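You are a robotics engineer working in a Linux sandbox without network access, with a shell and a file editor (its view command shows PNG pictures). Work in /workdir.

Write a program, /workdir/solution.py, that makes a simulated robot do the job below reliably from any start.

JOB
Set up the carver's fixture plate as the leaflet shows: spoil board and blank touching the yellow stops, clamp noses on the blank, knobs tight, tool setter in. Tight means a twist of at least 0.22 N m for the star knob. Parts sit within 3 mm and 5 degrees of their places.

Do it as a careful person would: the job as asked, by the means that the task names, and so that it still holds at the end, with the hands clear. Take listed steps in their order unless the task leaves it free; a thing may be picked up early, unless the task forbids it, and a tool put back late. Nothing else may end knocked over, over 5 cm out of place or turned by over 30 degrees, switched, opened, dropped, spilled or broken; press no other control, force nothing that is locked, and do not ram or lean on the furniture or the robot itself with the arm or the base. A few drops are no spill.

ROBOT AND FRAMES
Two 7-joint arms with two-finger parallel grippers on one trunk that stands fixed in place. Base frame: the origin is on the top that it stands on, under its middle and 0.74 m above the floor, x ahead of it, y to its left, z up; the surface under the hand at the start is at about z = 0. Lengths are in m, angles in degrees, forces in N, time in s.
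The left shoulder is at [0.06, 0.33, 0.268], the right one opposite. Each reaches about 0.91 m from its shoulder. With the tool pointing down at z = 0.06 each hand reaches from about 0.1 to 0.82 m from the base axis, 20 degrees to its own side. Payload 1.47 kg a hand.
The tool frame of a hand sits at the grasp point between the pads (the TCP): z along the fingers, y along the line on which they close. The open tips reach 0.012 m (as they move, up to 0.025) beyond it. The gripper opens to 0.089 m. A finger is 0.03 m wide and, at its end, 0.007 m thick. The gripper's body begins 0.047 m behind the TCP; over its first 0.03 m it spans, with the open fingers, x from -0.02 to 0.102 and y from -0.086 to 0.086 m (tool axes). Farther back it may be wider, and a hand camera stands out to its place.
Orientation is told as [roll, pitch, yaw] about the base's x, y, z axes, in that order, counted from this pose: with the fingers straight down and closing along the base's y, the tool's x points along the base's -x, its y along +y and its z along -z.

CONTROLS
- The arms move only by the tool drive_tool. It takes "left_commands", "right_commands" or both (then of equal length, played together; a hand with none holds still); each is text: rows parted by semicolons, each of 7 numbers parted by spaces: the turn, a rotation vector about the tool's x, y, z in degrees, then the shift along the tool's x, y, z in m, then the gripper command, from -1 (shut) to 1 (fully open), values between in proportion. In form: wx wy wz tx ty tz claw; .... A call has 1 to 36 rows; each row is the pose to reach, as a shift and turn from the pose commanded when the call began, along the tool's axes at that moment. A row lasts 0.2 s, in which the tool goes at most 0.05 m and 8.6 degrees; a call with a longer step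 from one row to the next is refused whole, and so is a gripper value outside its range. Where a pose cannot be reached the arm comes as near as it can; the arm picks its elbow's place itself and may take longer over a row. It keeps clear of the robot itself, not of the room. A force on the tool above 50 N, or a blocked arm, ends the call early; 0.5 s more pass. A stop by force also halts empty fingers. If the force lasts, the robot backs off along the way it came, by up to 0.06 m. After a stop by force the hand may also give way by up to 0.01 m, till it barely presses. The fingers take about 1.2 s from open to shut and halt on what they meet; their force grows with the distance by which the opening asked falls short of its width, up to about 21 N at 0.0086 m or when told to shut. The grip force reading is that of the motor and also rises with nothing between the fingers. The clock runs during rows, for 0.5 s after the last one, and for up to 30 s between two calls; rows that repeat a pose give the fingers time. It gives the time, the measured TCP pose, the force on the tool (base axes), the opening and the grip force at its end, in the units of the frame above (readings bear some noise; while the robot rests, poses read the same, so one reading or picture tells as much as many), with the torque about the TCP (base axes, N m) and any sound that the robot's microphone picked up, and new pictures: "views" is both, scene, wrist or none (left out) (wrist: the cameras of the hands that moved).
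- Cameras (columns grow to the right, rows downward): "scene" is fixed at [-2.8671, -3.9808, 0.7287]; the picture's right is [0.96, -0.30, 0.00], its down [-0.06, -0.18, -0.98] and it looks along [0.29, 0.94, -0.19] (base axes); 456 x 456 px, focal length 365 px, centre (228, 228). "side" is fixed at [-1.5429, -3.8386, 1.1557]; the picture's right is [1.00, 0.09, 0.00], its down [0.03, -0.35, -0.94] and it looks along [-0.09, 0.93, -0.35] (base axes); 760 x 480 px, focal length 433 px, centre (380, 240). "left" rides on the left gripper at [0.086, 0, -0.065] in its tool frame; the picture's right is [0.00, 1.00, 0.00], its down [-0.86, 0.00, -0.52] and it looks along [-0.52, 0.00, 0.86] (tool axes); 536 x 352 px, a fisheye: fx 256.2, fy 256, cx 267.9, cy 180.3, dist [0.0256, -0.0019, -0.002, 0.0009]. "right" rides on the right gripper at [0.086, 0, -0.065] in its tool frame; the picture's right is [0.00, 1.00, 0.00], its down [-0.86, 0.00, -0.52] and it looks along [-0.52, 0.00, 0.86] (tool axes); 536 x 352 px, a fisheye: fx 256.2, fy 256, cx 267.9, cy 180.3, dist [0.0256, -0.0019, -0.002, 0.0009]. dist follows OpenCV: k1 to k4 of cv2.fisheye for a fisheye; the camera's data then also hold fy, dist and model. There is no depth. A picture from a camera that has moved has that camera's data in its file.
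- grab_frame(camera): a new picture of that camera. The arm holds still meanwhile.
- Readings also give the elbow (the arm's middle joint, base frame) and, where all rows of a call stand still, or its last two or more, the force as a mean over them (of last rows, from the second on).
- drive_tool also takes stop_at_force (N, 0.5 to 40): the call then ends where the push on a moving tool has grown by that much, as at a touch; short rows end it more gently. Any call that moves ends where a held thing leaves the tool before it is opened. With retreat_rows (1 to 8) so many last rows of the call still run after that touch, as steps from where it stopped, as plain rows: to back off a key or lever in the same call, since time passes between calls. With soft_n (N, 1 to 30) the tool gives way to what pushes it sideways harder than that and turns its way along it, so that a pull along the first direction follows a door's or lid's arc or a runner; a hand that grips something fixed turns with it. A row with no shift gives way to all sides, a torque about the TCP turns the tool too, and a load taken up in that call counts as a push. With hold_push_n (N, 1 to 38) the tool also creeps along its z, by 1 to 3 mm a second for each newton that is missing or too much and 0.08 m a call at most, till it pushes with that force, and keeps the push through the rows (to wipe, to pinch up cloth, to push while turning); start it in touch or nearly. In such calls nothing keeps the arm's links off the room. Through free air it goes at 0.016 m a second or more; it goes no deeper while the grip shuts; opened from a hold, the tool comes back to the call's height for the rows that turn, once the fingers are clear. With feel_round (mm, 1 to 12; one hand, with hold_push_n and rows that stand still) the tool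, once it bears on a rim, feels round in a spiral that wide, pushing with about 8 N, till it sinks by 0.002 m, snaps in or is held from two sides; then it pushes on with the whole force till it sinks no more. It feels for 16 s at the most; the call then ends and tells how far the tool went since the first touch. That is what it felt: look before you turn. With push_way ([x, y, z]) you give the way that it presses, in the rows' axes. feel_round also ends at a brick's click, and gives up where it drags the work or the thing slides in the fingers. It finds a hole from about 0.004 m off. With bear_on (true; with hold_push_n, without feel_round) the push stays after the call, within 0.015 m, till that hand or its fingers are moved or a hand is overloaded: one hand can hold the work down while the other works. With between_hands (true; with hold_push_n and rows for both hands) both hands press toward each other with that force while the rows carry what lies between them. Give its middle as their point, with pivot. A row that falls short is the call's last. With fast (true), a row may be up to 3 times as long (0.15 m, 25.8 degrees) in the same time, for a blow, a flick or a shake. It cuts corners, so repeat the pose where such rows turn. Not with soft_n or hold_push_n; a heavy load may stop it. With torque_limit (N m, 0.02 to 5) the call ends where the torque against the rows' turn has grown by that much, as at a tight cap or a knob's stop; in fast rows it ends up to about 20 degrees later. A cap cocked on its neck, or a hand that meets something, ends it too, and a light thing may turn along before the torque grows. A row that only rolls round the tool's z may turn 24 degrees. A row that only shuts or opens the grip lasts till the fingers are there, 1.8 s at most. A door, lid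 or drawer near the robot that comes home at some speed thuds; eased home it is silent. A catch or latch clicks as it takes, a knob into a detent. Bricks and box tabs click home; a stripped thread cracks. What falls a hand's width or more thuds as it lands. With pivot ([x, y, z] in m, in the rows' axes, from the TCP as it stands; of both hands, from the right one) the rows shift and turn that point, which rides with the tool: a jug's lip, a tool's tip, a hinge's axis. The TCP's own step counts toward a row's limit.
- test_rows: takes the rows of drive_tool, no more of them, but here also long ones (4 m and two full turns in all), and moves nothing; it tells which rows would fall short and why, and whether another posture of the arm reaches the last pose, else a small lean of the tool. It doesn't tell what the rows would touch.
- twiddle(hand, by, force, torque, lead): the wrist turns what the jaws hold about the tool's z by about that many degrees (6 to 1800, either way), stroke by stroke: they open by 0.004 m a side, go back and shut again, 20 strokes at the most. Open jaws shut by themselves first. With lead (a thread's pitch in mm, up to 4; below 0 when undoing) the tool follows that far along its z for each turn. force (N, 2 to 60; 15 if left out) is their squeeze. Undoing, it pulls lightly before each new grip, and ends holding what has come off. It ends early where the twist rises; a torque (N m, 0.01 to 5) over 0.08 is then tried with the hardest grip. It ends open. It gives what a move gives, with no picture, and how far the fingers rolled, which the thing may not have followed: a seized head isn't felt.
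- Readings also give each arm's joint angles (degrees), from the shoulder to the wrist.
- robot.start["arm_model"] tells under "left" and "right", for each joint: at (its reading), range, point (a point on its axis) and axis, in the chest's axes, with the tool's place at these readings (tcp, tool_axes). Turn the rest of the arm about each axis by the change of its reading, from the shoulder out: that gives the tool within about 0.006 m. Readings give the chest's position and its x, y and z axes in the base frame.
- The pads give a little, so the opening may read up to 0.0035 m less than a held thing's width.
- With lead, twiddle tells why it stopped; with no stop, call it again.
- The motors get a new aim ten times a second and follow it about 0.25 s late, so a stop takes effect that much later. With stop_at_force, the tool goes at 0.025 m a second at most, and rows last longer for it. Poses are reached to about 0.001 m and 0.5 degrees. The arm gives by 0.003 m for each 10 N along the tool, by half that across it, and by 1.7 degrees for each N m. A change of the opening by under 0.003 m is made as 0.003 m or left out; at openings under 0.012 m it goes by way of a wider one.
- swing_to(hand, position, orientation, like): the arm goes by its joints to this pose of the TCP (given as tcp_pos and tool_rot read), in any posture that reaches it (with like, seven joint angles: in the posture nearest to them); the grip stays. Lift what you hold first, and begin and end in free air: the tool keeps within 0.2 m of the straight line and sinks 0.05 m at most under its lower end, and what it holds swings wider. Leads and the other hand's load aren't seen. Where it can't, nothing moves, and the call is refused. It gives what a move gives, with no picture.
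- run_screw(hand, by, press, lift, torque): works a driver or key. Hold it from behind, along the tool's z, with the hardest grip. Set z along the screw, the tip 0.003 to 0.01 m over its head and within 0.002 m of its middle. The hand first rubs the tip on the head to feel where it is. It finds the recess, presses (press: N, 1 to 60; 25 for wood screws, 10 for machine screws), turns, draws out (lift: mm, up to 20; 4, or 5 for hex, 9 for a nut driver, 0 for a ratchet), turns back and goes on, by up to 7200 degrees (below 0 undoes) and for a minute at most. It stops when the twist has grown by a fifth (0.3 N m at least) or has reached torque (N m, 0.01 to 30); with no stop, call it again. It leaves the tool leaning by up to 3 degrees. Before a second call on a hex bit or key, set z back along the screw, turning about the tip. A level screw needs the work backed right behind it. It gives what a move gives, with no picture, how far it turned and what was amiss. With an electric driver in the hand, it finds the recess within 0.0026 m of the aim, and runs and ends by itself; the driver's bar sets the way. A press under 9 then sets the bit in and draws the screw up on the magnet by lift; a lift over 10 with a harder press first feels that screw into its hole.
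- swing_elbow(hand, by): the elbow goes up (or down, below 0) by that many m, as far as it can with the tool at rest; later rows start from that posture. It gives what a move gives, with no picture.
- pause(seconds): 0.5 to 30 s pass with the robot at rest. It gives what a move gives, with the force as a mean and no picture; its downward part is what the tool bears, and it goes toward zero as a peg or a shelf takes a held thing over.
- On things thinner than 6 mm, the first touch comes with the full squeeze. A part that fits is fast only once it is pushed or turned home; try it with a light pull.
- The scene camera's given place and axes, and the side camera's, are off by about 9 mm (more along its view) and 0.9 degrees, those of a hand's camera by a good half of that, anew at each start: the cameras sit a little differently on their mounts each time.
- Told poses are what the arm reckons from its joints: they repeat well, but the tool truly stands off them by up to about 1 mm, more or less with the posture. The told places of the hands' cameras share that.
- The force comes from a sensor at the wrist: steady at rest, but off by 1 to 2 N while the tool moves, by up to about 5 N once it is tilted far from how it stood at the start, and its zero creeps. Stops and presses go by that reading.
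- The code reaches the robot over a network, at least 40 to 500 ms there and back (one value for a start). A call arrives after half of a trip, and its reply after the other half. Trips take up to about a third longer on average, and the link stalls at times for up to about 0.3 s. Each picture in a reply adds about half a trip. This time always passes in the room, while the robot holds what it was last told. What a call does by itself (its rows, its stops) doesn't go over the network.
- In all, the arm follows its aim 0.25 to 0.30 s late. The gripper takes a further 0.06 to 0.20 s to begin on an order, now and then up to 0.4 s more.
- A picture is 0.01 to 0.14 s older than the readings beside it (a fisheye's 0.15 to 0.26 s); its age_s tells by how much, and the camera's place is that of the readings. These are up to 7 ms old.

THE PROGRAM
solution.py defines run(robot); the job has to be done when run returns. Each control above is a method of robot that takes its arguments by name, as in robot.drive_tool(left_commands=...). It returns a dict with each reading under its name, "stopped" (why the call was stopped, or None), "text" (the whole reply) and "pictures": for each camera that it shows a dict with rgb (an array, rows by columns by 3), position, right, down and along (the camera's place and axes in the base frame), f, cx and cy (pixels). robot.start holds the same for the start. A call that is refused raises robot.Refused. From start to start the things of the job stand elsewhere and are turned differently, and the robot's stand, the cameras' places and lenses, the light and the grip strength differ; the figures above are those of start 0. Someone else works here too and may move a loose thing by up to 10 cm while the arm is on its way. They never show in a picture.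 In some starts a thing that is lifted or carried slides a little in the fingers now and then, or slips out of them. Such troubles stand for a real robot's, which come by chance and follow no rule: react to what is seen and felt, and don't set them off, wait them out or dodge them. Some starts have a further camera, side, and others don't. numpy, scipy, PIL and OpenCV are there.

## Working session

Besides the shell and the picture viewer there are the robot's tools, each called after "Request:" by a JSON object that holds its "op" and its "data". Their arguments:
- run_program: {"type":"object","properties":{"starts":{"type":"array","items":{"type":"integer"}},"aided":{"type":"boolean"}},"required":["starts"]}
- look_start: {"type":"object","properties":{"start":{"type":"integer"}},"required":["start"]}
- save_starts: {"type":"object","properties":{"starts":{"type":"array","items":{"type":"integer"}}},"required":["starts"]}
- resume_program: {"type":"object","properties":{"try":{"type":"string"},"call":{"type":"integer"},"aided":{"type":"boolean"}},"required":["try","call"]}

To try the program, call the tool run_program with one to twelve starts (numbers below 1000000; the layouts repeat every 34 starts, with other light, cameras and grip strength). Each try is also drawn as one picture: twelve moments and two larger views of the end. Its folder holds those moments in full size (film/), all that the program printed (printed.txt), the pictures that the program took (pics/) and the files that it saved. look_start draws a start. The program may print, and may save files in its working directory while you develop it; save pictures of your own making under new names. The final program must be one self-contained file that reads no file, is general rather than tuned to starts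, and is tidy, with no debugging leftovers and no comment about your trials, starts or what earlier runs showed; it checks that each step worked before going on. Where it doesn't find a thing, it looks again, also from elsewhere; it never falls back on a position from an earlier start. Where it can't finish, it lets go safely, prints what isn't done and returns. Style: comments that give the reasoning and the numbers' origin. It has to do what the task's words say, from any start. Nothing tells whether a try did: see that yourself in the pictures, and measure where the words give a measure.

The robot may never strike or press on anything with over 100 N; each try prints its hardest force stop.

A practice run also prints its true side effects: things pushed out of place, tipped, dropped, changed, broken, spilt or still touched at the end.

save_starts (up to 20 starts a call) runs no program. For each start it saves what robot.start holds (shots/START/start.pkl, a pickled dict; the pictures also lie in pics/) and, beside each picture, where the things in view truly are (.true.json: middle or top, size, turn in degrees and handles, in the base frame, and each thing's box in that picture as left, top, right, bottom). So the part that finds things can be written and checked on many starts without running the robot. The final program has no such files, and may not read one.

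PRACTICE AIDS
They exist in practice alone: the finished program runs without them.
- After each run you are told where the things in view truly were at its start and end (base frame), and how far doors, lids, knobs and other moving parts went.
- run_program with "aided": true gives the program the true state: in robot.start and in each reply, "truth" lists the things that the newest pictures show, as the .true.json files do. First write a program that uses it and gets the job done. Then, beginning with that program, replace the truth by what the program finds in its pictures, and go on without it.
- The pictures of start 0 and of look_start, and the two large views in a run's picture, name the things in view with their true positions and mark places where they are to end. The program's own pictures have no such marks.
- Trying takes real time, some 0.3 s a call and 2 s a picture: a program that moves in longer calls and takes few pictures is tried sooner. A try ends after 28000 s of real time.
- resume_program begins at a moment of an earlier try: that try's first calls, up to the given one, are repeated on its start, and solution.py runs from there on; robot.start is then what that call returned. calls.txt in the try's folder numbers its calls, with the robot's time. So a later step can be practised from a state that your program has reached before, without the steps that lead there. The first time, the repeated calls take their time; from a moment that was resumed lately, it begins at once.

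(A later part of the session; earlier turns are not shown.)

```bash
cd /workdir && cat src/d_bench.py src/e_plans.py
```

```text
# ---------------------------------------------------------------------------- knowing the bench

# Beyond this range a pixel is wider than 1.8 mm, too coarse for a stop's outline.
SIGHT = 0.46


class Bench:
    """What is known of the things on the bench, and the looking that keeps it up to date."""

    def __init__(self, robot):
        self.room = Room()
        self.arms = left, right = [Arm(robot, side, self.room) for side in ("left", "right")]
        left.other, right.other = right, left
        self.arm = left
        self.plate = None
        self.parts = []
        self.overviews = []

    def loose(self, shape):
        return [part for part in self.parts if part.shape is shape and part.place is None and part.held is None]

    def movable(self):
        return [part for shape in SHAPES if shape is not BLOCK for part in self.loose(shape)]

    def lying_on(self, part):
        """The loose parts that rest on a part or hang over it."""
        outline = np.vstack(part.bodies)
        return [other for other in self.movable() if other.middle[2] > part.middle[2] + 0.002
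                and beyond(outline, apply(other.T, other.shape.skin)).min() < 0.001]

    def missing(self, shape):
        return shape.count - sum(part.shape is shape for part in self.parts)

    def set_plate(self, plate):
        self.plate = plate
        for part in self.parts:
            if part.place is not None:
                part.T = plate @ part.place

    def on_plate(self, point):
        return (abs(apply(inv(self.plate), point)[:2]) < PLATE_BODY[:, :2].max(0)).all()

    def relief(self, without=None):
        bodies = [apply(self.plate, body) for body in (PLATE_BODY, *STUD_BODIES)]
        return Relief(bodies + [body for part in self.parts if part is not without for body in part.bodies])

    def send(self, arm, q, opening=None):
        """Bring an arm to a posture; only one arm is ever out over the bench."""
        arm.other.retire()
        self.arm = arm
        if arm.plate is not None:
            self.set_plate(arm.plate)
        if opening is not None and opening < arm.aim:
            arm.set_opening(opening)
        arm.travel(q)
        if opening is not None and opening > arm.aim:
            arm.set_opening(opening)

    def look(self):
        """A picture from where the working hand is, with all that hides the bench marked."""
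        view = self.arm.picture()
        uprights = [((0, 0), *size) for size in MAST] + [(arm.chain.shoulder[:2], *COLUMN) for arm in self.arms]
        hiding = [lathe((radius, 0), (radius, min(top, view.eye[2]))) + (*xy, 0) for xy, radius, top in uprights]
        view.clear &= ~view.cover(hiding)
        return view

    def look_at(self, point, distance, arms=None, unlike=()):
        """Aim a camera at a point, from another side than those of the views in unlike."""
        tools, costs = [], []
        for yaw, pitch in itertools.product(range(0, 360, 30), (0, 20)):
            tool = tool_pose((0, 0, 0), yaw, pitch)
            camera = tool @ CAMERA_MOUNT
            tool[:3, 3] = point - camera[:3, 3] - distance * camera[:3, 2]
            ray = point - np.outer(np.linspace(0.05, distance, 8), camera[:3, 2])
            tools.append(tool)
            costs.append(2 * (self.room.gap(ray).min() < 0.02)
                         + sum(3 * ramp(angle(camera[:2, 2], view.T[:2, 2]), 100, 20) for view in unlike))
        options = []
        for arm in arms or self.arms:
            postures, reach = arm.reach(tools, arm.opening, arm.load)
            options += [(cost + 0.6 * (arm is not self.arm), arm, q) for cost, q in zip(reach + costs, postures)]
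        cost, arm, q = min(options, key=lambda option: option[0])
        if np.isinf(cost):
            raise Trouble("no camera can be aimed there")
        self.send(arm, q)
        return self.look()

    def measure_room(self):
        """Walls stand where the bench's colour ends; the leaflet stands behind the plate."""
        origin = np.array([0.3, 0, 0]) if self.plate is None else self.plate[:3, 3] * (1, 1, 0)
        left = bench_edge(self.overviews, origin, Y, np.linspace(-0.15, 0.3, 40))
        front = bench_edge(self.overviews, origin, X, np.r_[np.linspace(-0.5, -0.3, 20), np.linspace(0.3, 0.5, 20)])
        if left is not None:
            self.room.left = origin[1] + left
        if front is not None:
            self.room.front = origin[0] + front
        if self.plate is not None:
            self.room.leaflet = find_leaflet(self.overviews, self.plate)

    def get_bearings(self):
        """Find the walls, the plate and the leaflet, and calibrate both hand cameras on the plate."""
        self.overviews = [arm.view() for arm in self.arms]
        self.measure_room()
        self.plate = find_plate(self.overviews)
        for y in (0.1, -0.1, 0.3, -0.3, 0.0):
            if self.plate is None:
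                self.overviews.append(self.look_at(np.array([0.3, y, 0]), 0.45, unlike=self.overviews[-1:]))
                self.plate = find_plate(self.overviews[-1:])
        if self.plate is None:
            raise Trouble("the fixture plate is nowhere to be seen")
        self.measure_room()
        for arm in self.arms[::-1]:
            self.calibrate_camera(arm)
        self.measure_room()

    def calibrate_camera(self, arm):
        """Only the last joint turns between the views, so the arm's own error stays the same."""
        for height in (0.14, 0.17, 0.2):
            tools = [tool_pose(apply(self.plate, [-0.01, 0, height]), yaw) for yaw in range(0, 360, 45)]
            postures, costs = arm.reach(tools, FULL_OPENING)
            views = []
            for roll in np.radians([-135, -45, 45, 135]) if np.isfinite(costs.min()) else ():
                self.send(arm, np.r_[postures[costs.argmin(), :6], roll])
                views.append(self.look())
            mount, plate, error = calibrate(views, self.plate)
            if error < 0.6:
                for view in self.overviews + views:
                    if view.side == arm.side:
                        view.set_mount(mount)
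                arm.mount, arm.plate = mount, plate
                self.set_plate(plate)
                self.overviews += views
                return
        raise Trouble(f"the {arm.side} camera cannot make out the plate's rings")

    def annotate(self, view):
        """Mark the leaflet, what lies off the bench, and the plate with its painted rings."""
        view.clear &= ~view.cover([apply(self.room.leaflet, LEAFLET_BODY)], 2)
        x, y, _ = view.ground(np.dstack(np.indices(view.a.shape)[::-1]), 0).transpose(2, 0, 1)
        # The plate stands in the middle of the bench's width, and the robot at its near edge.
        view.clear &= (x > -0.07) & (x < self.room.front) & (abs(y - self.plate[1, 3]) < self.room.left - self.plate[1, 3])
        view.on_bench &= ~view.cover([apply(self.plate, PLATE_BODY)], 3)
        for shape in (STOP, POST, SETTER):
            rings = [apply(self.plate, lathe((radius + 0.001, 0)) + (*xy, 0)) for xy, radius, colour in RINGS if colour is shape]
            view.painted[shape] = view.cover(rings, 2)

    def levels(self, view, uv, shape):
        """The heights of the flat tops on which a part seen at a pixel may rest."""
        tops = [apply(self.plate, PLATE_BODY)]
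        tops += [part.bodies[0] for part in self.parts if part.shape in WOODS and part.held is None
                 and (shape not in WOODS or part.place is not None)]
        levels = []
        for corners in sorted(tops, key=lambda corners: -corners[:, 2].max()):
            level = corners[:, 2].max()
            outside = beyond(corners, view.ground(uv, level + 0.01))
            if outside < 0.006:
                levels.append(level)
            if outside < -0.008:
                return levels
        return levels + [0]

    def sightings(self, view, colour, settled):
        """The parts of one colour that a view shows, apart from the settled ones."""
        left_over = (view.mask(colour[0]) > 0.5) & view.usable(colour[0])
        left_over &= ~view.cover([body for part in settled for body in part.bodies], 4)
        left_over = cv2.morphologyEx(left_over.astype(np.uint8), cv2.MORPH_OPEN, disc(1)) > 0
        found, patches = [], blobs(left_over, 25)
        while patches and len(found) < 4:
            patch, middle = patches.pop(0)
            distance = norm(view.ground(middle, 0.015) - view.eye)
            # Seen end on, the slimmest part still fills a sixth of its bounding circle.
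            filled = patch.sum() / (np.pi * (view.focal[0] * colour[0].radius / distance) ** 2)
            if distance > SIGHT or not 0.07 < filled < 2.5:
                continue
            shape = view.wood_kind(patch) if colour is WOODS else colour[0]
            guesses = guess_poses(view, shape, patch, self.levels(view, middle, shape))
            if guesses and (part := Part(shape, guesses, [view])).shown_in(view) and part.misfit < 0.7:
                found.append(part)
                patches += blobs(patch & ~view.cover(part.bodies, 4), 25)
        return found

    def digest(self, view, focus=None):
        """Bring the list of parts up to date with a view; focus is measured afresh in any case."""
        self.annotate(view)
        for colour in COLOURS:
            settled, open_to_change, gone = [], [], []
            for part in (part for part in self.parts if part.shape in colour):
                seen, coloured = view.agreement(part.shape, part.T)
                distance = norm(part.middle - view.eye)
                better = distance < 0.85 * part.range or len(part.views) < 2 or coloured < 0.6
                if part.place is not None or part.held is not None:
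                    settled.append(part)
                elif seen > 0.6 and coloured < 0.25 and distance < SIGHT:
                    gone.append(part)
                else:
                    (open_to_change if part is focus or (seen > 0.7 and better) else settled).append(part)
            for new in self.sightings(view, colour, settled):
                # It is a known part if it lies where that one does, or else if that one has vanished.
                same = ([part for part in open_to_change if beyond(np.vstack(part.bodies), new.middle) < 0.012]
                        or [part for part in gone if part.shape is new.shape])
                if same:
                    old = min(same, key=lambda part: norm(part.middle - new.middle))
                    old.take_in(new)
                    (gone if old in gone else open_to_change).remove(old)
                else:
                    self.parts.append(new)
            self.parts = [part for part in self.parts if part not in gone]
            for shape in colour:
                while self.missing(shape) < 0:
                    self.parts.remove(max(self.loose(shape), key=lambda part: part.misfit + part.range))

    def inspect(self, part):
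        """Look at a part from close by and from other sides, until its pose is beyond doubt."""
        taken = part.views[-1:]
        for _ in range(3):
            taken.append(self.look_at(part.middle, 0.2, unlike=taken))
            self.digest(taken[-1], part)
            if part not in self.parts or part.certain:
                return

    def survey(self, wanted=SHAPES, first=()):
        """Look over the bench, first from afar and then closer from other sides, until all is found."""
        y = self.plate[1, 3]
        spots = [(0.5, y + 0.33), (0.17, y + 0.33), (0.12, y), (0.52, y), (0.5, y - 0.33), (0.17, y - 0.33)]
        if self.arm.side == "right":
            spots.reverse()
        spots = [*first, *spots]
        taken = [[] for _ in spots]
        for distance in (0.33, 0.26, 0.3):
            for spot, views in zip(spots, taken):
                if not any(self.missing(shape) for shape in wanted):
                    return
                try:
                    views.append(self.look_at(np.array([*spot[:2], 0]), distance, unlike=views))
                except Trouble as trouble:
                    print(f"Looking elsewhere: {trouble}.")
                    continue
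                self.digest(views[-1])
# -------------------------------------------------------------------------------- planning grasps

# The tool's tilt about its closing axis. Past these limits the camera (below zero) or the
# gripper's back comes within 15 mm of the bench; they differ by 90, enough to stand a pin up.
TILTS = (-60, -45, -30, -15, 15, 30, 45, 60)
LEAST_TILT, MOST_TILT = -33, 63
PAD = np.array(list(itertools.product(np.linspace(-PAD_HALF_WIDTH, PAD_HALF_WIDTH, 33), [0], np.linspace(-0.036, 0, 37))))

Grasp = collections.namedtuple("Grasp", "tool held width")
Way = collections.namedtuple("Way", "cost arm tool opening posture")


def workable(tool):
    """Whether the fingers close about level and the hand leans no more than it may."""
    tilt = np.degrees(np.arctan2(tool[2, 0], -tool[2, 2]))
    return abs(tool[2, 1]) < 0.43 and LEAST_TILT < tilt < MOST_TILT


def grasps(part, tilts):
    """The ways to pinch a part, tilted from whichever of its own axes points down the most."""
    shape, T = part.shape, part.T
    if shape.spin < 180 and 8 < part.lean < 172:
        T = T @ turn(Z, np.degrees(np.arctan2(T[2, 1], T[2, 0])))
    floor = apply(T, shape.corners)[:, 2].min()
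    spins = range(0, 180, shape.spin) if abs(T[2, 2]) > 0.85 else [0]
    for spin, (axis, width, point, depth), sign, tilt in itertools.product(spins, shape.pinches, (1, -1), tilts):
        frame = T @ turn(Z, spin)
        down = min((side * other for other in (X, Y, Z) if other @ axis == 0 for side in (1, -1)),
                   key=lambda direction: frame[2, :3] @ direction)
        hand = pose(np.c_[np.cross(sign * axis, down), sign * axis, down]) @ turn(Y, tilt)
        # The pads' lowest corner stays 1.5 mm above the floor; the point to hold lies midway across them.
        pad = apply(hand, PAD + tip_reach(width) * Z)
        level = (pad @ down).max() - min(depth, apply(frame, point)[2] - floor - 0.0015)
        spot = pad[abs(pad @ down - level) < 0.001].mean(0) if level < (pad @ down).max() else pad.mean(0)
        hand[:3, 3] = point - spot - (level - spot @ down) * down
        inside = apply(inv(hand), shape.skin)[:, None]
        body = hand_boxes(width)[8:]
        if workable(frame @ hand) and not ((inside > body[:, 0] - 0.005) & (inside < body[:, 1] + 0.005)).all(2).any():
            yield Grasp(frame @ hand, inv(hand), width)


def ways(arms, tools, widths, relief, slacks, load=NO_LOAD):
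    """For each tool pose, the ways in which arms can come down on it with the fingers apart.

    The cost rises as the room beside the fingers, or the slack between them and the part, shrinks.
    """
    roomy = {}
    for n, (tool, width) in enumerate(zip(tools, widths)):
        options = []
        for slack in slacks if workable(tool) else ():
            opening = round(width + 2 * slack, 4)
            margin = relief.margin(apply(tool, hand_skin(width, opening)))
            if margin:
                options.append((0.0015 / margin + 0.002 / slack + 0.012 * angle(tool[:3, 2], -Z), opening))
        if options:
            roomy[n] = min(options)
    found = [[] for _ in tools]
    for arm in arms if roomy else ():
        postures, costs = arm.reach([tools[n] for n in roomy], max(widths) + 0.012, load)
        for (n, (cost, opening)), posture, more in zip(roomy.items(), postures, costs):
            if np.isfinite(more):
                found[n].append(Way(cost + more, arm, tools[n], opening, posture))
    return found


def plan_delivery(arm, shape, grasp, goals, relief, square=False):
    """The best way to set a grasped part down in one of the goal poses, or None.

    square: the tool's axis has to be the part's, as for turning a knob.
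    """
    if square and angle(grasp.held[:3, 2], -Z) > 4:
        return None
    tools = [goal @ inv(grasp.held) for goal in goals]
    # A board is nudged home with one finger, which takes the other one further out.
    slack = 0.007 if shape in BOARDS else 0.004
    found = ways([arm], tools, [grasp.width] * len(tools), relief, [slack], apply(grasp.held, shape.corners))
    return min(itertools.chain(*found), key=lambda way: way.cost, default=None)


def plan_move(bench, part, goals, square=False):
    """The cheapest (way to pick, grasp) from which the part can go to one of the goals, or None."""
    relief = bench.relief(without=part)
    deliveries = {}
    for tilts in ((0,), TILTS):
        options = list(grasps(part, tilts))
        found = ways(bench.arms, [grasp.tool for grasp in options], [grasp.width for grasp in options],
                     relief, (0.008, 0.005, 0.003))
        picks = [(way.cost + 0.25 * (way.arm is not bench.arm), way, grasp) for grasp, some in zip(options, found) for way in some]
        best = (np.inf, None)
        for cost, way, grasp in sorted(picks, key=lambda pick: pick[0]):
            if cost + 0.8 > best[0]:
                break
            # Grasps that differ only by the part's symmetry are delivered alike.
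            key = (way.arm, *grasp.held[2 * (part.shape.spin < 180):3].round(4).flat)
            if key not in deliveries:
                deliveries[key] = plan_delivery(way.arm, part.shape, grasp, goals, relief, square)
            if deliveries[key] is not None and cost + deliveries[key].cost < best[0]:
                best = (cost + deliveries[key].cost, (way, grasp))
        if best[1]:
            return best[1]
    return None


def lay_bys(bench, part, upright):
    """Poses for a part on bare spots of the bench, where a hand can come straight down again."""
    y = bench.plate[1, 3]
    spots = np.array(list(itertools.product(np.arange(0.14, 0.62, 0.02), y + np.arange(-0.44, 0.45, 0.02), [0.03])))
    relief = bench.relief(without=part)
    room = cv2.distanceTransform((relief.height == 0).astype(np.uint8), cv2.DIST_L2, 5)[relief.cells(spots)] / 1000
    room = np.minimum(room, bench.room.gap(spots) - 0.03) - part.shape.radius
    handy = np.max([ramp(abs(norm(spots[:, :2] - arm.chain.shoulder[:2], axis=1) - 0.42), 0.2, 0.1) for arm in bench.arms], 0)
    # Not where it lies now, since something made that place awkward.
    away = norm(spots[:, :2] - part.middle[:2], axis=1)
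    scores = np.where((room > 0.015) & (handy > 0) & (away > 0.05), np.minimum(room, 0.07) + 0.05 * handy - 0.04 * away, 0)
    turns = [UPRIGHT] if upright else [ON_END] if part.shape is CLAMP else [ON_END, inv(ON_END)]
    poses = []
    for _ in range(5):
        if scores.max() > 0:
            spot = spots[scores.argmax()]
            scores[norm(spots - spot, axis=1) < 0.12] = 0
            poses += [part.shape.resting(turn(Z, yaw) @ turned, spot, 0) for turned in turns for yaw in range(0, 360, 30)]
    return poses
```

```bash
cd /workdir && cat src/f_job.py src/dev.py lib.py t10.py t11.py
```

```text
# -------------------------------------------------------------------------------------- the job

POCKET_DEPTH = 0.006
STACK = SPOIL.height + BLANK.height
# The leaflet's steps in their order, each part with its pose in the plate's frame.
STEPS = ([(STOP, shift([*xy, -SPIGOT])) for xy in STOP_HOLES]
         + [(SPOIL, turn(Z, 90)), (BLANK, shift(SPOIL.height * Z) @ turn(Z, 90))]
         + [(POST, shift([*xy, -SPIGOT])) for xy in POST_HOLES]
         + [(CLAMP, shift([*xy, STACK]) @ turn(Z, 180 * (xy[0] > 0)) @ shift(-CLAMP_HOLE)) for xy in STUDS]
         + [(KNOB, shift([*xy, STACK + CLAMP.height])) for xy in STUDS]
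         + [(SETTER, shift([*POCKET, -POCKET_DEPTH]))])

# A push that counts as a touch: the force reading is off by up to 2 N while the tool moves.
TOUCH = 4.5
# A push that counts as running into something on a way that should be free.
BUMP = 8
# Near a touch each row goes 1 mm: a stop acts 0.25 s late and the arm gives 0.3 mm for each N.
CREEP = 0.001
# How far a held part may stray from where it was gripped, along and about the tool's axes.
IN_HAND = np.array([0.004, 0.0003, 0.002, 0.005, 0.1, 0.005])


class Job:
    def __init__(self, robot):
        self.bench = Bench(robot)
        self.part = self.grasp = None

    @property
    def arm(self):
        return self.bench.arm

    def goals(self, shape, place):
        return [self.bench.plate @ place @ turn(Z, a) for a in range(0, 360, ROUND if shape is KNOB else shape.spin)]

    def install(self, shape, place):
        """Get one part into its place, by as many moves and fresh tries as that takes."""
        for _ in range(12):
            try:
                if self.fetch(shape, place):
                    self.seat(place)
                    return
                self.lay_by()
            except Trouble as trouble:
                print(f"{shape.name}: {trouble}.")
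                self.recover()
        raise Trouble(f"the {shape.name} could not be put in its place")

    def choose(self, shape, place):
        """The next move as (part, way, grasp, whether it ends in the place).

        A part that cannot go there in one move is first stood on a bare spot; one that cannot
        be picked at all has its neighbours cleared away.
        """
        bench = self.bench
        footprint = apply(bench.plate @ place, shape.corners)
        parts = sorted(bench.loose(shape), key=lambda part: (not bench.on_plate(part.middle), part is not self.part,
                                                             part.lean > 30, part.misfit > 0.4))
        if not parts:
            raise Trouble("none is to be seen")
        intruders = [part for part in bench.movable() if beyond(footprint, np.vstack(part.bodies)).min() < 0.004]
        for part in parts:
            if not bench.lying_on(part) and not set(intruders) - {part}:
                plan = plan_move(bench, part, self.goals(shape, place), shape is KNOB)
                if plan:
                    return part, *plan, True
        neighbours = sorted((part for part in bench.movable() if part not in parts),
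                            key=lambda part: beyond(np.vstack(part.bodies), parts[0].middle))
        for part in [*intruders, *bench.lying_on(parts[0]), *parts, *neighbours[:2]]:
            for upright in (True, False) if part.lean > 45 else (True,):
                plan = not bench.lying_on(part) and plan_move(bench, part, lay_bys(bench, part, upright))
                if plan:
                    return part, *plan, False
        bench.inspect(parts[0])
        raise Trouble("no hand can get at it")

    def fetch(self, shape, place):
        """Pick up the part that has to move next; tells whether it can go straight to the place."""
        bench = self.bench
        bench.survey(SHAPES if self.part is not None else [shape])
        looked_at = None
        for _ in range(8):
            self.part, way, self.grasp, direct = self.choose(shape, place)
            # Someone may move things while the arm is on its way, so the last look is from right above.
            near = way.arm is self.arm and norm((way.tool - self.arm.T)[:2, 3]) < 0.03
            bench.send(way.arm, way.posture, way.opening)
            if near and looked_at is self.part:
                self.pick(way)
                return direct
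            bench.digest(bench.look(), self.part)
            if self.part in bench.parts and not self.part.certain:
                bench.inspect(self.part)
            if self.part not in bench.parts:
                raise Trouble("it is no longer where it was")
            looked_at = self.part
        raise Trouble("it does not stay in one place")

    def descend(self, tool, above):
        """Come down to a little above a tool pose, ready to stop at anything in the way."""
        arm, target = self.arm, shift(above * Z) @ tool
        over = shift((arm.T[2, 3] - target[2, 3]) * Z) @ target
        if arm.drive(line(arm.T, over, 0.01) + line(over, target, 0.005), stop_at_force=BUMP):
            raise Trouble("the hand met something on its way down")

    def pick(self, way):
        arm, part, grasp = self.arm, self.part, self.grasp
        self.descend(way.tool, 0.008)
        if arm.move(way.tool, 2 * CREEP, stop_at_force=BUMP) and arm.T[2, 3] > way.tool[2, 3] + 0.002:
            raise Trouble("the fingers met something beside it")
        # The pads centre the part between them; along them it stays where it was.
        missed = (inv(arm.T) @ way.tool)[:3, 3] * (1, 0, 1)
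        arm.set_opening(0)
        dev("grip", part.shape.name, arm.side, "opening", arm.opening, "missed", missed * 1000, "misfit", part.misfit, part.T[:3, 3], "tilt", angle(way.tool[:3, 2], -Z))
        # The pads give by up to 3.5 mm, and a knob is 3 mm wider over two opposite lobes.
        if not -0.0045 < arm.opening - grasp.width < 0.0035:
            raise Trouble("the fingers did not close on it")
        self.hold(shift(missed) @ grasp.held)
        if arm.move(shift(0.015 * Z) @ arm.T, 0.005) or arm.rise():
            raise Trouble("it did not come up with the hand")

    def hold(self, held):
        self.part.held, self.part.T = held, self.arm.T @ held
        self.grasp = self.grasp._replace(held=held)
        self.arm.load = apply(held, self.part.shape.corners)

    def carry(self, goals, square=False):
        """Bring the held part over the handiest goal and see how it sits in the fingers by then."""
        arm, part = self.arm, self.part
        way = plan_delivery(arm, part.shape, self.grasp, goals, self.bench.relief(without=part), square)
        if way is None:
            raise Trouble("there is no room to set it down")
        goal = way.tool @ part.held
        arm.travel(way.posture)
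        view = self.bench.look()
        self.bench.annotate(view)
        T, misfit = fit(part.shape, arm.T @ part.held, [view], IN_HAND, arm.T[:3, :3])
        change = inv(arm.T) @ T
        dev("in hand", (change[:3, 3] - part.held[:3, 3]) * 1000, np.degrees(rotation_between(part.held, change)), "misfit", misfit)
        self.hold(change)
        return goal, view

    def release(self, slack=0.004):
        """Open by a little and leave straight up."""
        arm, part = self.arm, self.part
        part.T = arm.T @ part.held
        arm.set_opening(self.grasp.width + 2 * slack)
        part.held, arm.load = None, NO_LOAD

    def lay_by(self):
        """Set the held part down on a bare spot."""
        arm, part = self.arm, self.part
        relief = self.bench.relief(without=part)
        goals = lay_bys(self.bench, part, True)
        if plan_delivery(arm, part.shape, self.grasp, goals, relief) is None:
            goals = lay_bys(self.bench, part, False)
        goal, _ = self.carry(goals)
        tool = goal @ inv(part.held)
        self.descend(tool, 0.005)
        arm.move(shift(-0.006 * Z) @ tool, 0.7 * CREEP, stop_at_force=TOUCH)
        dev("lay by", (arm.T - tool)[:3, 3] * 1000, arm.force)
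        self.release(0.006)
        part.views = part.views[:0]
        arm.rise()
        self.bench.digest(self.bench.look(), part)

    def recover(self):
        """After a mishap: put down what is still held, get clear, and look at what lies below."""
        arm, part = self.arm, self.part
        if part is not None and part.held is not None:
            if arm.opening > self.grasp.width - 0.006:
                arm.rise()
                return self.lay_by()
            self.bench.parts.remove(part)
            part.held, arm.load = None, NO_LOAD
        arm.set_opening(max(arm.aim, arm.opening + 0.008))
        arm.rise()
        self.bench.digest(self.bench.look(), part)

    def seat(self, place):
        bench, arm, part = self.bench, self.arm, self.part
        goal, view = self.carry(self.goals(part.shape, place), part.shape is KNOB)
        place = inv(bench.plate) @ goal
        plate = plate_seen_from(view, bench.plate, goal[:3, 3])
        dev("plate", (plate - bench.plate)[:3, 3] * 1000)
        tool = plate @ place @ inv(part.held)
        if part.shape in BOARDS:
            self.butt_against_stops(tool)
        elif part.shape is KNOB:
            self.screw_down(tool)
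        else:
            self.insert(tool, {CLAMP: STUD_HEIGHT - STACK, SETTER: POCKET_DEPTH}.get(part.shape, SPIGOT))
        arm.rise()
        part.place = place
        part.T = bench.plate @ place
        view = bench.look()
        bench.digest(view)

    def insert(self, tool, depth):
        """Push a pin or the setter into its hole, or a clamp over its stud; depth: the way it goes in."""
        arm = self.arm
        self.descend(tool, depth + 0.004)
        stopped = arm.move(shift(-0.004 * Z) @ tool, CREEP, stop_at_force=BUMP)
        dev("insert", bool(stopped), (arm.T - tool)[:3, 3] * 1000, arm.force)
        if arm.T[2, 3] - tool[2, 3] > 0.003:
            arm.drive([arm.T] * 3, hold_push_n=12, feel_round=4, push_way=(-arm.T[2, :3]).tolist())
            dev("feel", arm.reply["stopped"], (arm.T - tool)[:3, 3] * 1000, arm.force, arm.reply["text"].split("\n")[-1])
        if arm.T[2, 3] - tool[2, 3] > 0.003:
            raise Trouble("it does not go in")
        self.release()

    def butt_against_stops(self, tool):
        """Set a board down short of the stops, slide it up to them, and square it with one finger."""
        arm, (ahead, along) = self.arm, self.bench.plate[:3, :2].T

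        def touch(way, name):
            stopped = arm.move(shift(way) @ arm.T, 0.6 * CREEP, stop_at_force=TOUCH)
            dev("touch", name, bool(stopped), (arm.T - tool)[:3, 3] * 1000, arm.force)
            if not stopped:
                raise Trouble(f"it does not meet the {name}")

        self.descend(shift(-0.0025 * (ahead + along)) @ tool, 0.004)
        touch(-0.01 * Z, "plate")
        arm.move(shift(0.001 * Z) @ arm.T)
        touch(0.008 * along, "end stop")
        touch(0.008 * ahead, "side stops")
        touch(-0.005 * Z, "plate")
        self.release(0.003)
        touch(0.009 * ahead, "side stops")
        arm.move(shift(-0.003 * ahead) @ arm.T)

    def screw_down(self, tool):
        arm = self.arm
        self.descend(tool, STUD_HEIGHT - STACK - CLAMP.height + 0.004)
        stopped = arm.move(tool, CREEP, stop_at_force=TOUCH)
        dev("knob on stud", bool(stopped), (arm.T - tool)[:3, 3] * 1000, arm.force, np.degrees(arm.q))
        for _ in range(3):
            stopped = arm.call("twiddle", hand=arm.side, by=720, lead=1.25, torque=0.3)
            dev("twiddle", (arm.T - tool)[:3, 3] * 1000, arm.force, np.degrees(arm.q), arm.reply["text"])
            if stopped:
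                break
        self.release()


def run(robot):
    job = Job(robot)
    job.bench.get_bearings()
    job.bench.survey()
    for shape, place in STEPS:
        job.install(shape, place)
    for arm in job.bench.arms:
        arm.retire()


# ======================================================================= DEV ONLY
import pickle, time, traceback, zlib
_real_run = run
LOG = []
def _slim(r):
    r = dict(r)
    r['pictures'] = {k: {**v, 'rgb': cv2.imencode('.png', np.asarray(v['rgb']))[1].tobytes()} for k, v in (r.get('pictures') or {}).items() if k in ('left', 'right')}
    return r
class Spy:
    def __init__(s, robot):
        s.r = robot; s.start = robot.start; s.Refused = robot.Refused
        LOG.append(('start', {}, _slim(robot.start)))
    def __getattr__(s, name):
        def f(**kw):
            try: r = getattr(s.r, name)(**kw)
            except s.Refused as e:
                LOG.append((name, kw, str(e))); print(f'[{len(LOG)-1}] REFUSED', name, e); raise
            LOG.append((name, kw, _slim(r)))
            if name == 'swing_to':
                d = np.abs(np.array(r[kw['hand'] + '_joint angles']) - kw['like']).max()
                if d > 20: print(f'[{len(LOG)-1}] swing off by {d:.1f} deg')
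            return r
        return f
def run(robot):
    t0 = time.process_time()
    try: _real_run(Spy(robot))
    except Exception: print(traceback.format_exc()[-1500:])
    pickle.dump(LOG, open('log.pkl', 'wb'))
    print(f'calls {len(LOG)} cpu {time.process_time()-t0:.0f}')
def dev(*a):
    print(f'[{len(LOG)-1}]', *[np.round(x, 4 if np.abs(x).max() < 0.7 and np.ndim(x) == 0 else 2 if np.abs(x).max() > 0.7 else 3) if isinstance(x, (float, np.ndarray)) else x for x in a])
import glob,pickle,time,sys
exec(compile('\n'.join(open(f).read() for f in sorted(glob.glob('/workdir/src/[a-z]_*.py'))),'/tmp/all.py','exec'))
open('/tmp/all.py','w').write('\n'.join(open(f).read() for f in sorted(glob.glob('/workdir/src/[a-z]_*.py'))))
np.set_printoptions(precision=4,suppress=True,linewidth=170)
def load(run):
    log=pickle.load(open(glob.glob(f'/workdir/runs/{run}*/log.pkl')[0],'rb'))
    for _,_,r in log:
        if isinstance(r,dict):
            for p in r['pictures'].values(): p['rgb']=cv2.imdecode(np.frombuffer(p['rgb'],np.uint8),1)
    return log
class Fake:
    """kinematic stand-in: moves as told, no pictures"""
    class Refused(Exception):pass
    def __init__(s,start): s.start=start
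NAMES={'yellow stop':STOP,'red heel post':POST,'blue strap clamp':CLAMP,'spoil board':SPOIL,'thick carving blank':BLANK,'green tool setter':SETTER,'star knob':KNOB,'drilled post block':BLOCK}
def bench_of(log):
    """Bench calibrated from a log's first pictures; returns it and the index after calibration"""
    b=Bench(Fake(log[0][2]));b.overviews=[a.view() for a in b.arms];b.plate=find_plate(b.overviews)
    pics=[(i,next(iter(r['pictures']))) for i,(n,kw,r) in enumerate(log) if i and isinstance(r,dict) and r['pictures']]
    while b.plate is None:
        b.overviews.append(view_at(b,log,pics.pop(0)[0]));b.plate=find_plate(b.overviews[-1:])
    b.measure_room();b.rms=[]
    for k in range(2):
        vs=[view_at(b,log,pics.pop(0)[0]) for _ in range(4)];a=b.arm
        a.mount,a.plate,e=calibrate(vs,b.plate);b.set_plate(a.plate);b.rms.append(e)
        for v in b.overviews+vs:
            if v.side==a.side:v.set_mount(a.mount)
        b.overviews+=vs
    b.measure_room()
    return b,[i for i,_ in pics]
def view_at(b,log,i):
    r=log[i][2];a=[a for a in b.arms if a.side in r['pictures']][0]
    for x in b.arms:x.read(r)
    b.arm=a;a.picture=a.view
    if a.plate is not None:b.set_plate(a.plate)
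    return b.look()
def truth_of(log,upto=None):
    T={}
    for _,_,r in log[:upto]:
        if isinstance(r,dict):
            for t in r.get('truth',[]):T[t['name'],tuple(t['centre'])]=t
    return list(T.values())
def draw(v,parts,sc=2,dim=True):
    im=v.rgb[...,::-1].copy()
    if dim: im[~v.clear]=im[~v.clear]//2
    im=cv2.resize(im,None,fx=sc,fy=sc,interpolation=cv2.INTER_CUBIC)
    for p in parts:
        _,uv,_=v.outline(p.shape,p.T)
        for u in uv[::2]:cv2.circle(im,tuple(np.round((u+.5)*sc-.5).astype(int)),0,(255,0,255),-1)
    return np.ascontiguousarray(im[::-1,::-1])
def sheet(path,ims,cols):
    h=max(i.shape[0] for i in ims);w=max(i.shape[1] for i in ims)
    ims=[np.pad(i,((0,h-i.shape[0]),(0,w-i.shape[1]),(0,0))) for i in ims]
    while len(ims)%cols: ims.append(ims[0]*0)
    cv2.imwrite(path,np.vstack([np.hstack(ims[i:i+cols]) for i in range(0,len(ims),cols)]))
def compare(p,T):
    c=[t for t in T if NAMES.get(t['name']) is p.shape]
    if not c:return f'{p.shape.name:14s} {p.middle} no truth'
    t=min(c,key=lambda t:norm(p.middle-t['centre']))
    per={CLAMP:360,KNOB:60,SPOIL:180,BLANK:180,BLOCK:180}.get(p.shape)
    dy=((np.degrees(np.arctan2(p.T[1,0],p.T[0,0]))-t['yaw']-90*(p.shape is CLAMP)+per/2)%per-per/2) if per else 0
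    return f"{p.shape.name:14s} {p.middle[:2].round(3)} err {np.round((p.middle-t['centre'])*1000,1)} dyaw {dy:.1f} lean {p.lean:.0f}/{t['tilt']} misfit {p.misfit:.2f} range {p.range:.2f} n{len(p.views)}"
def crop(v,shape,T,size=300,label='',mask=False):
    c=v.project(apply(T,shape.middle));r=max(np.abs(v.project(apply(T,shape.corners))-c).max()*1.25,14);sc=size/2/r
    M=np.array([[-sc,0,size/2+sc*c[0]],[0,-sc,size/2+sc*c[1]]])
    src=v.rgb[...,::-1] if not mask else cv2.cvtColor((v.mask(shape)*255).astype(np.uint8),cv2.COLOR_GRAY2BGR)
    im=cv2.warpAffine(np.ascontiguousarray(src),M,(size,size),flags=cv2.INTER_CUBIC)
    if not mask: im=np.clip(im*(200/max(np.percentile(im,90),60)),0,255).astype(np.uint8)
    _,uv,n=v.outline(shape,T)
    if len(uv):
        o,f=v.edges(shape,uv,n,3)
        for u in uv:cv2.circle(im,tuple(np.round(M@[*u,1]).astype(int)),1,(255,0,255),-1)
        for u in (uv+n*o[:,None])[f]:cv2.circle(im,tuple(np.round(M@[*u,1]).astype(int)),1,(0,255,0),-1)
    cv2.putText(im,label,(2,12),0,.42,(0,0,0),3);cv2.putText(im,label,(2,12),0,.42,(255,255,255),1)
    return im
def dev(*a):print(*a)
def true_bench(s):
    import cam
    d=cam.start(s);b=Bench(Fake(d));T=cam.truth(s)
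    b.overviews=[a.view() for a in b.arms];b.plate=find_plate(b.overviews)
    if b.plate is None:b.plate=shift([.3326,{9:.098,19:.1}[s],.018])
    b.plate=shift([.3326 if b.plate[0,3]>.31 else .28,round(b.plate[1,3],1),.018])
    b.measure_room();b.room.left=b.plate[1,3]+.6
    for t in T:
        if t['name']=='leaflet':b.room.leaflet=shift([*t['centre'][:2],0])@turn(Z,t['yaw']+90)@shift([-.0965,0,0])
    if not any(t['name']=='drilled post block' for t in T):T.append(dict(name='drilled post block',centre=[b.plate[0,3]+.12,b.plate[1,3]+.273,.01],yaw=90,tilt=0))
    for t in T:
        sh=NAMES.get(t['name'])
        if sh is None:continue
        p=Part.__new__(Part);p.shape=sh;p.held=p.place=None;p.misfit=0;p.views=[]
        p.T=sh.resting(turn(Z,t['yaw']+90*(sh is CLAMP))@turn(Y,t['tilt']),t['centre'],0);b.parts.append(p)
    for a in b.arms:a.q=REST
    return b
from lib import *
for s in map(int,sys.argv[1:]):
    b=true_bench(s);j=Job.__new__(Job);j.bench=b;j.part=None;b.inspect=lambda p:None;out=[];t0=time.time()
    for shape,place in STEPS:
        if not b.loose(shape):continue
        for k in range(4):
            try:p,way,g,direct=j.choose(shape,place)
            except Trouble as e:
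                p=b.loose(shape)[0];out.append(f'!!{shape.name}{p.middle[:2].round(2)}l{p.lean:.0f}');direct=True;break
            b.arm=way.arm;tilt=angle(way.tool[:3,2],-Z)
            out.append(f"{p.shape.name.split()[-1][:3]}{way.arm.side[0].upper()}{'' if tilt<2 else round(tilt)}{'' if direct else '>'}{'' if way.cost<2 else f'({way.cost:.1f})'}")
            if direct:break
            R=b.relief(p);w=plan_delivery(way.arm,p.shape,g,lay_bys(b,p,True),R) or plan_delivery(way.arm,p.shape,g,lay_bys(b,p,False),R)
            p.T=w.tool@g.held
        p.place=place;p.T=b.plate@place
    print(s,' '.join(out),f'{time.time()-t0:.0f}s',flush=True)
from lib import *
s=int(sys.argv[1]);n=int(sys.argv[2])
b=true_bench(s);print('plate',b.plate[:3,3],'leaflet',b.room.leaflet[:3,3],b.room.left,b.room.front)
for shape,place in STEPS[:n]:
    p=b.loose(shape)[0];p.place=place;p.T=b.plate@place
shape,place=STEPS[n]
for p in b.loose(shape):
    R=b.relief(p);print(p.shape.name,p.middle,'lean',round(p.lean),'on it',[q.shape.name for q in b.lying_on(p)])
    for tilts in((0,),TILTS):
        G=list(grasps(p,tilts))
        m=[R.margin(apply(g.tool,hand_skin(g.width,round(g.width+.006,4)))) for g in G]
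        print(' grasps',len(G),'with room',np.count_nonzero(m),[(a.side,int(np.isfinite(a.reach([g.tool for g in G],G[0].width+.012)[1]).sum())) for a in b.arms])
    for g in list(grasps(p,(0,)))[:6]:
        goals=[b.plate@place@turn(Z,a) for a in range(0,360,ROUND if shape is KNOB else shape.spin)]
        tools=[T@inv(g.held) for T in goals]
        print('  delivery margins',[R.margin(apply(T,hand_skin(g.width,round(g.width+(.014 if shape in BOARDS else .008),4)))) for T in tools][:8],[(a.side,int(np.isfinite(a.reach(tools,g.width+.012,apply(g.held,shape.corners))[1]).sum())) for a in b.arms])
```

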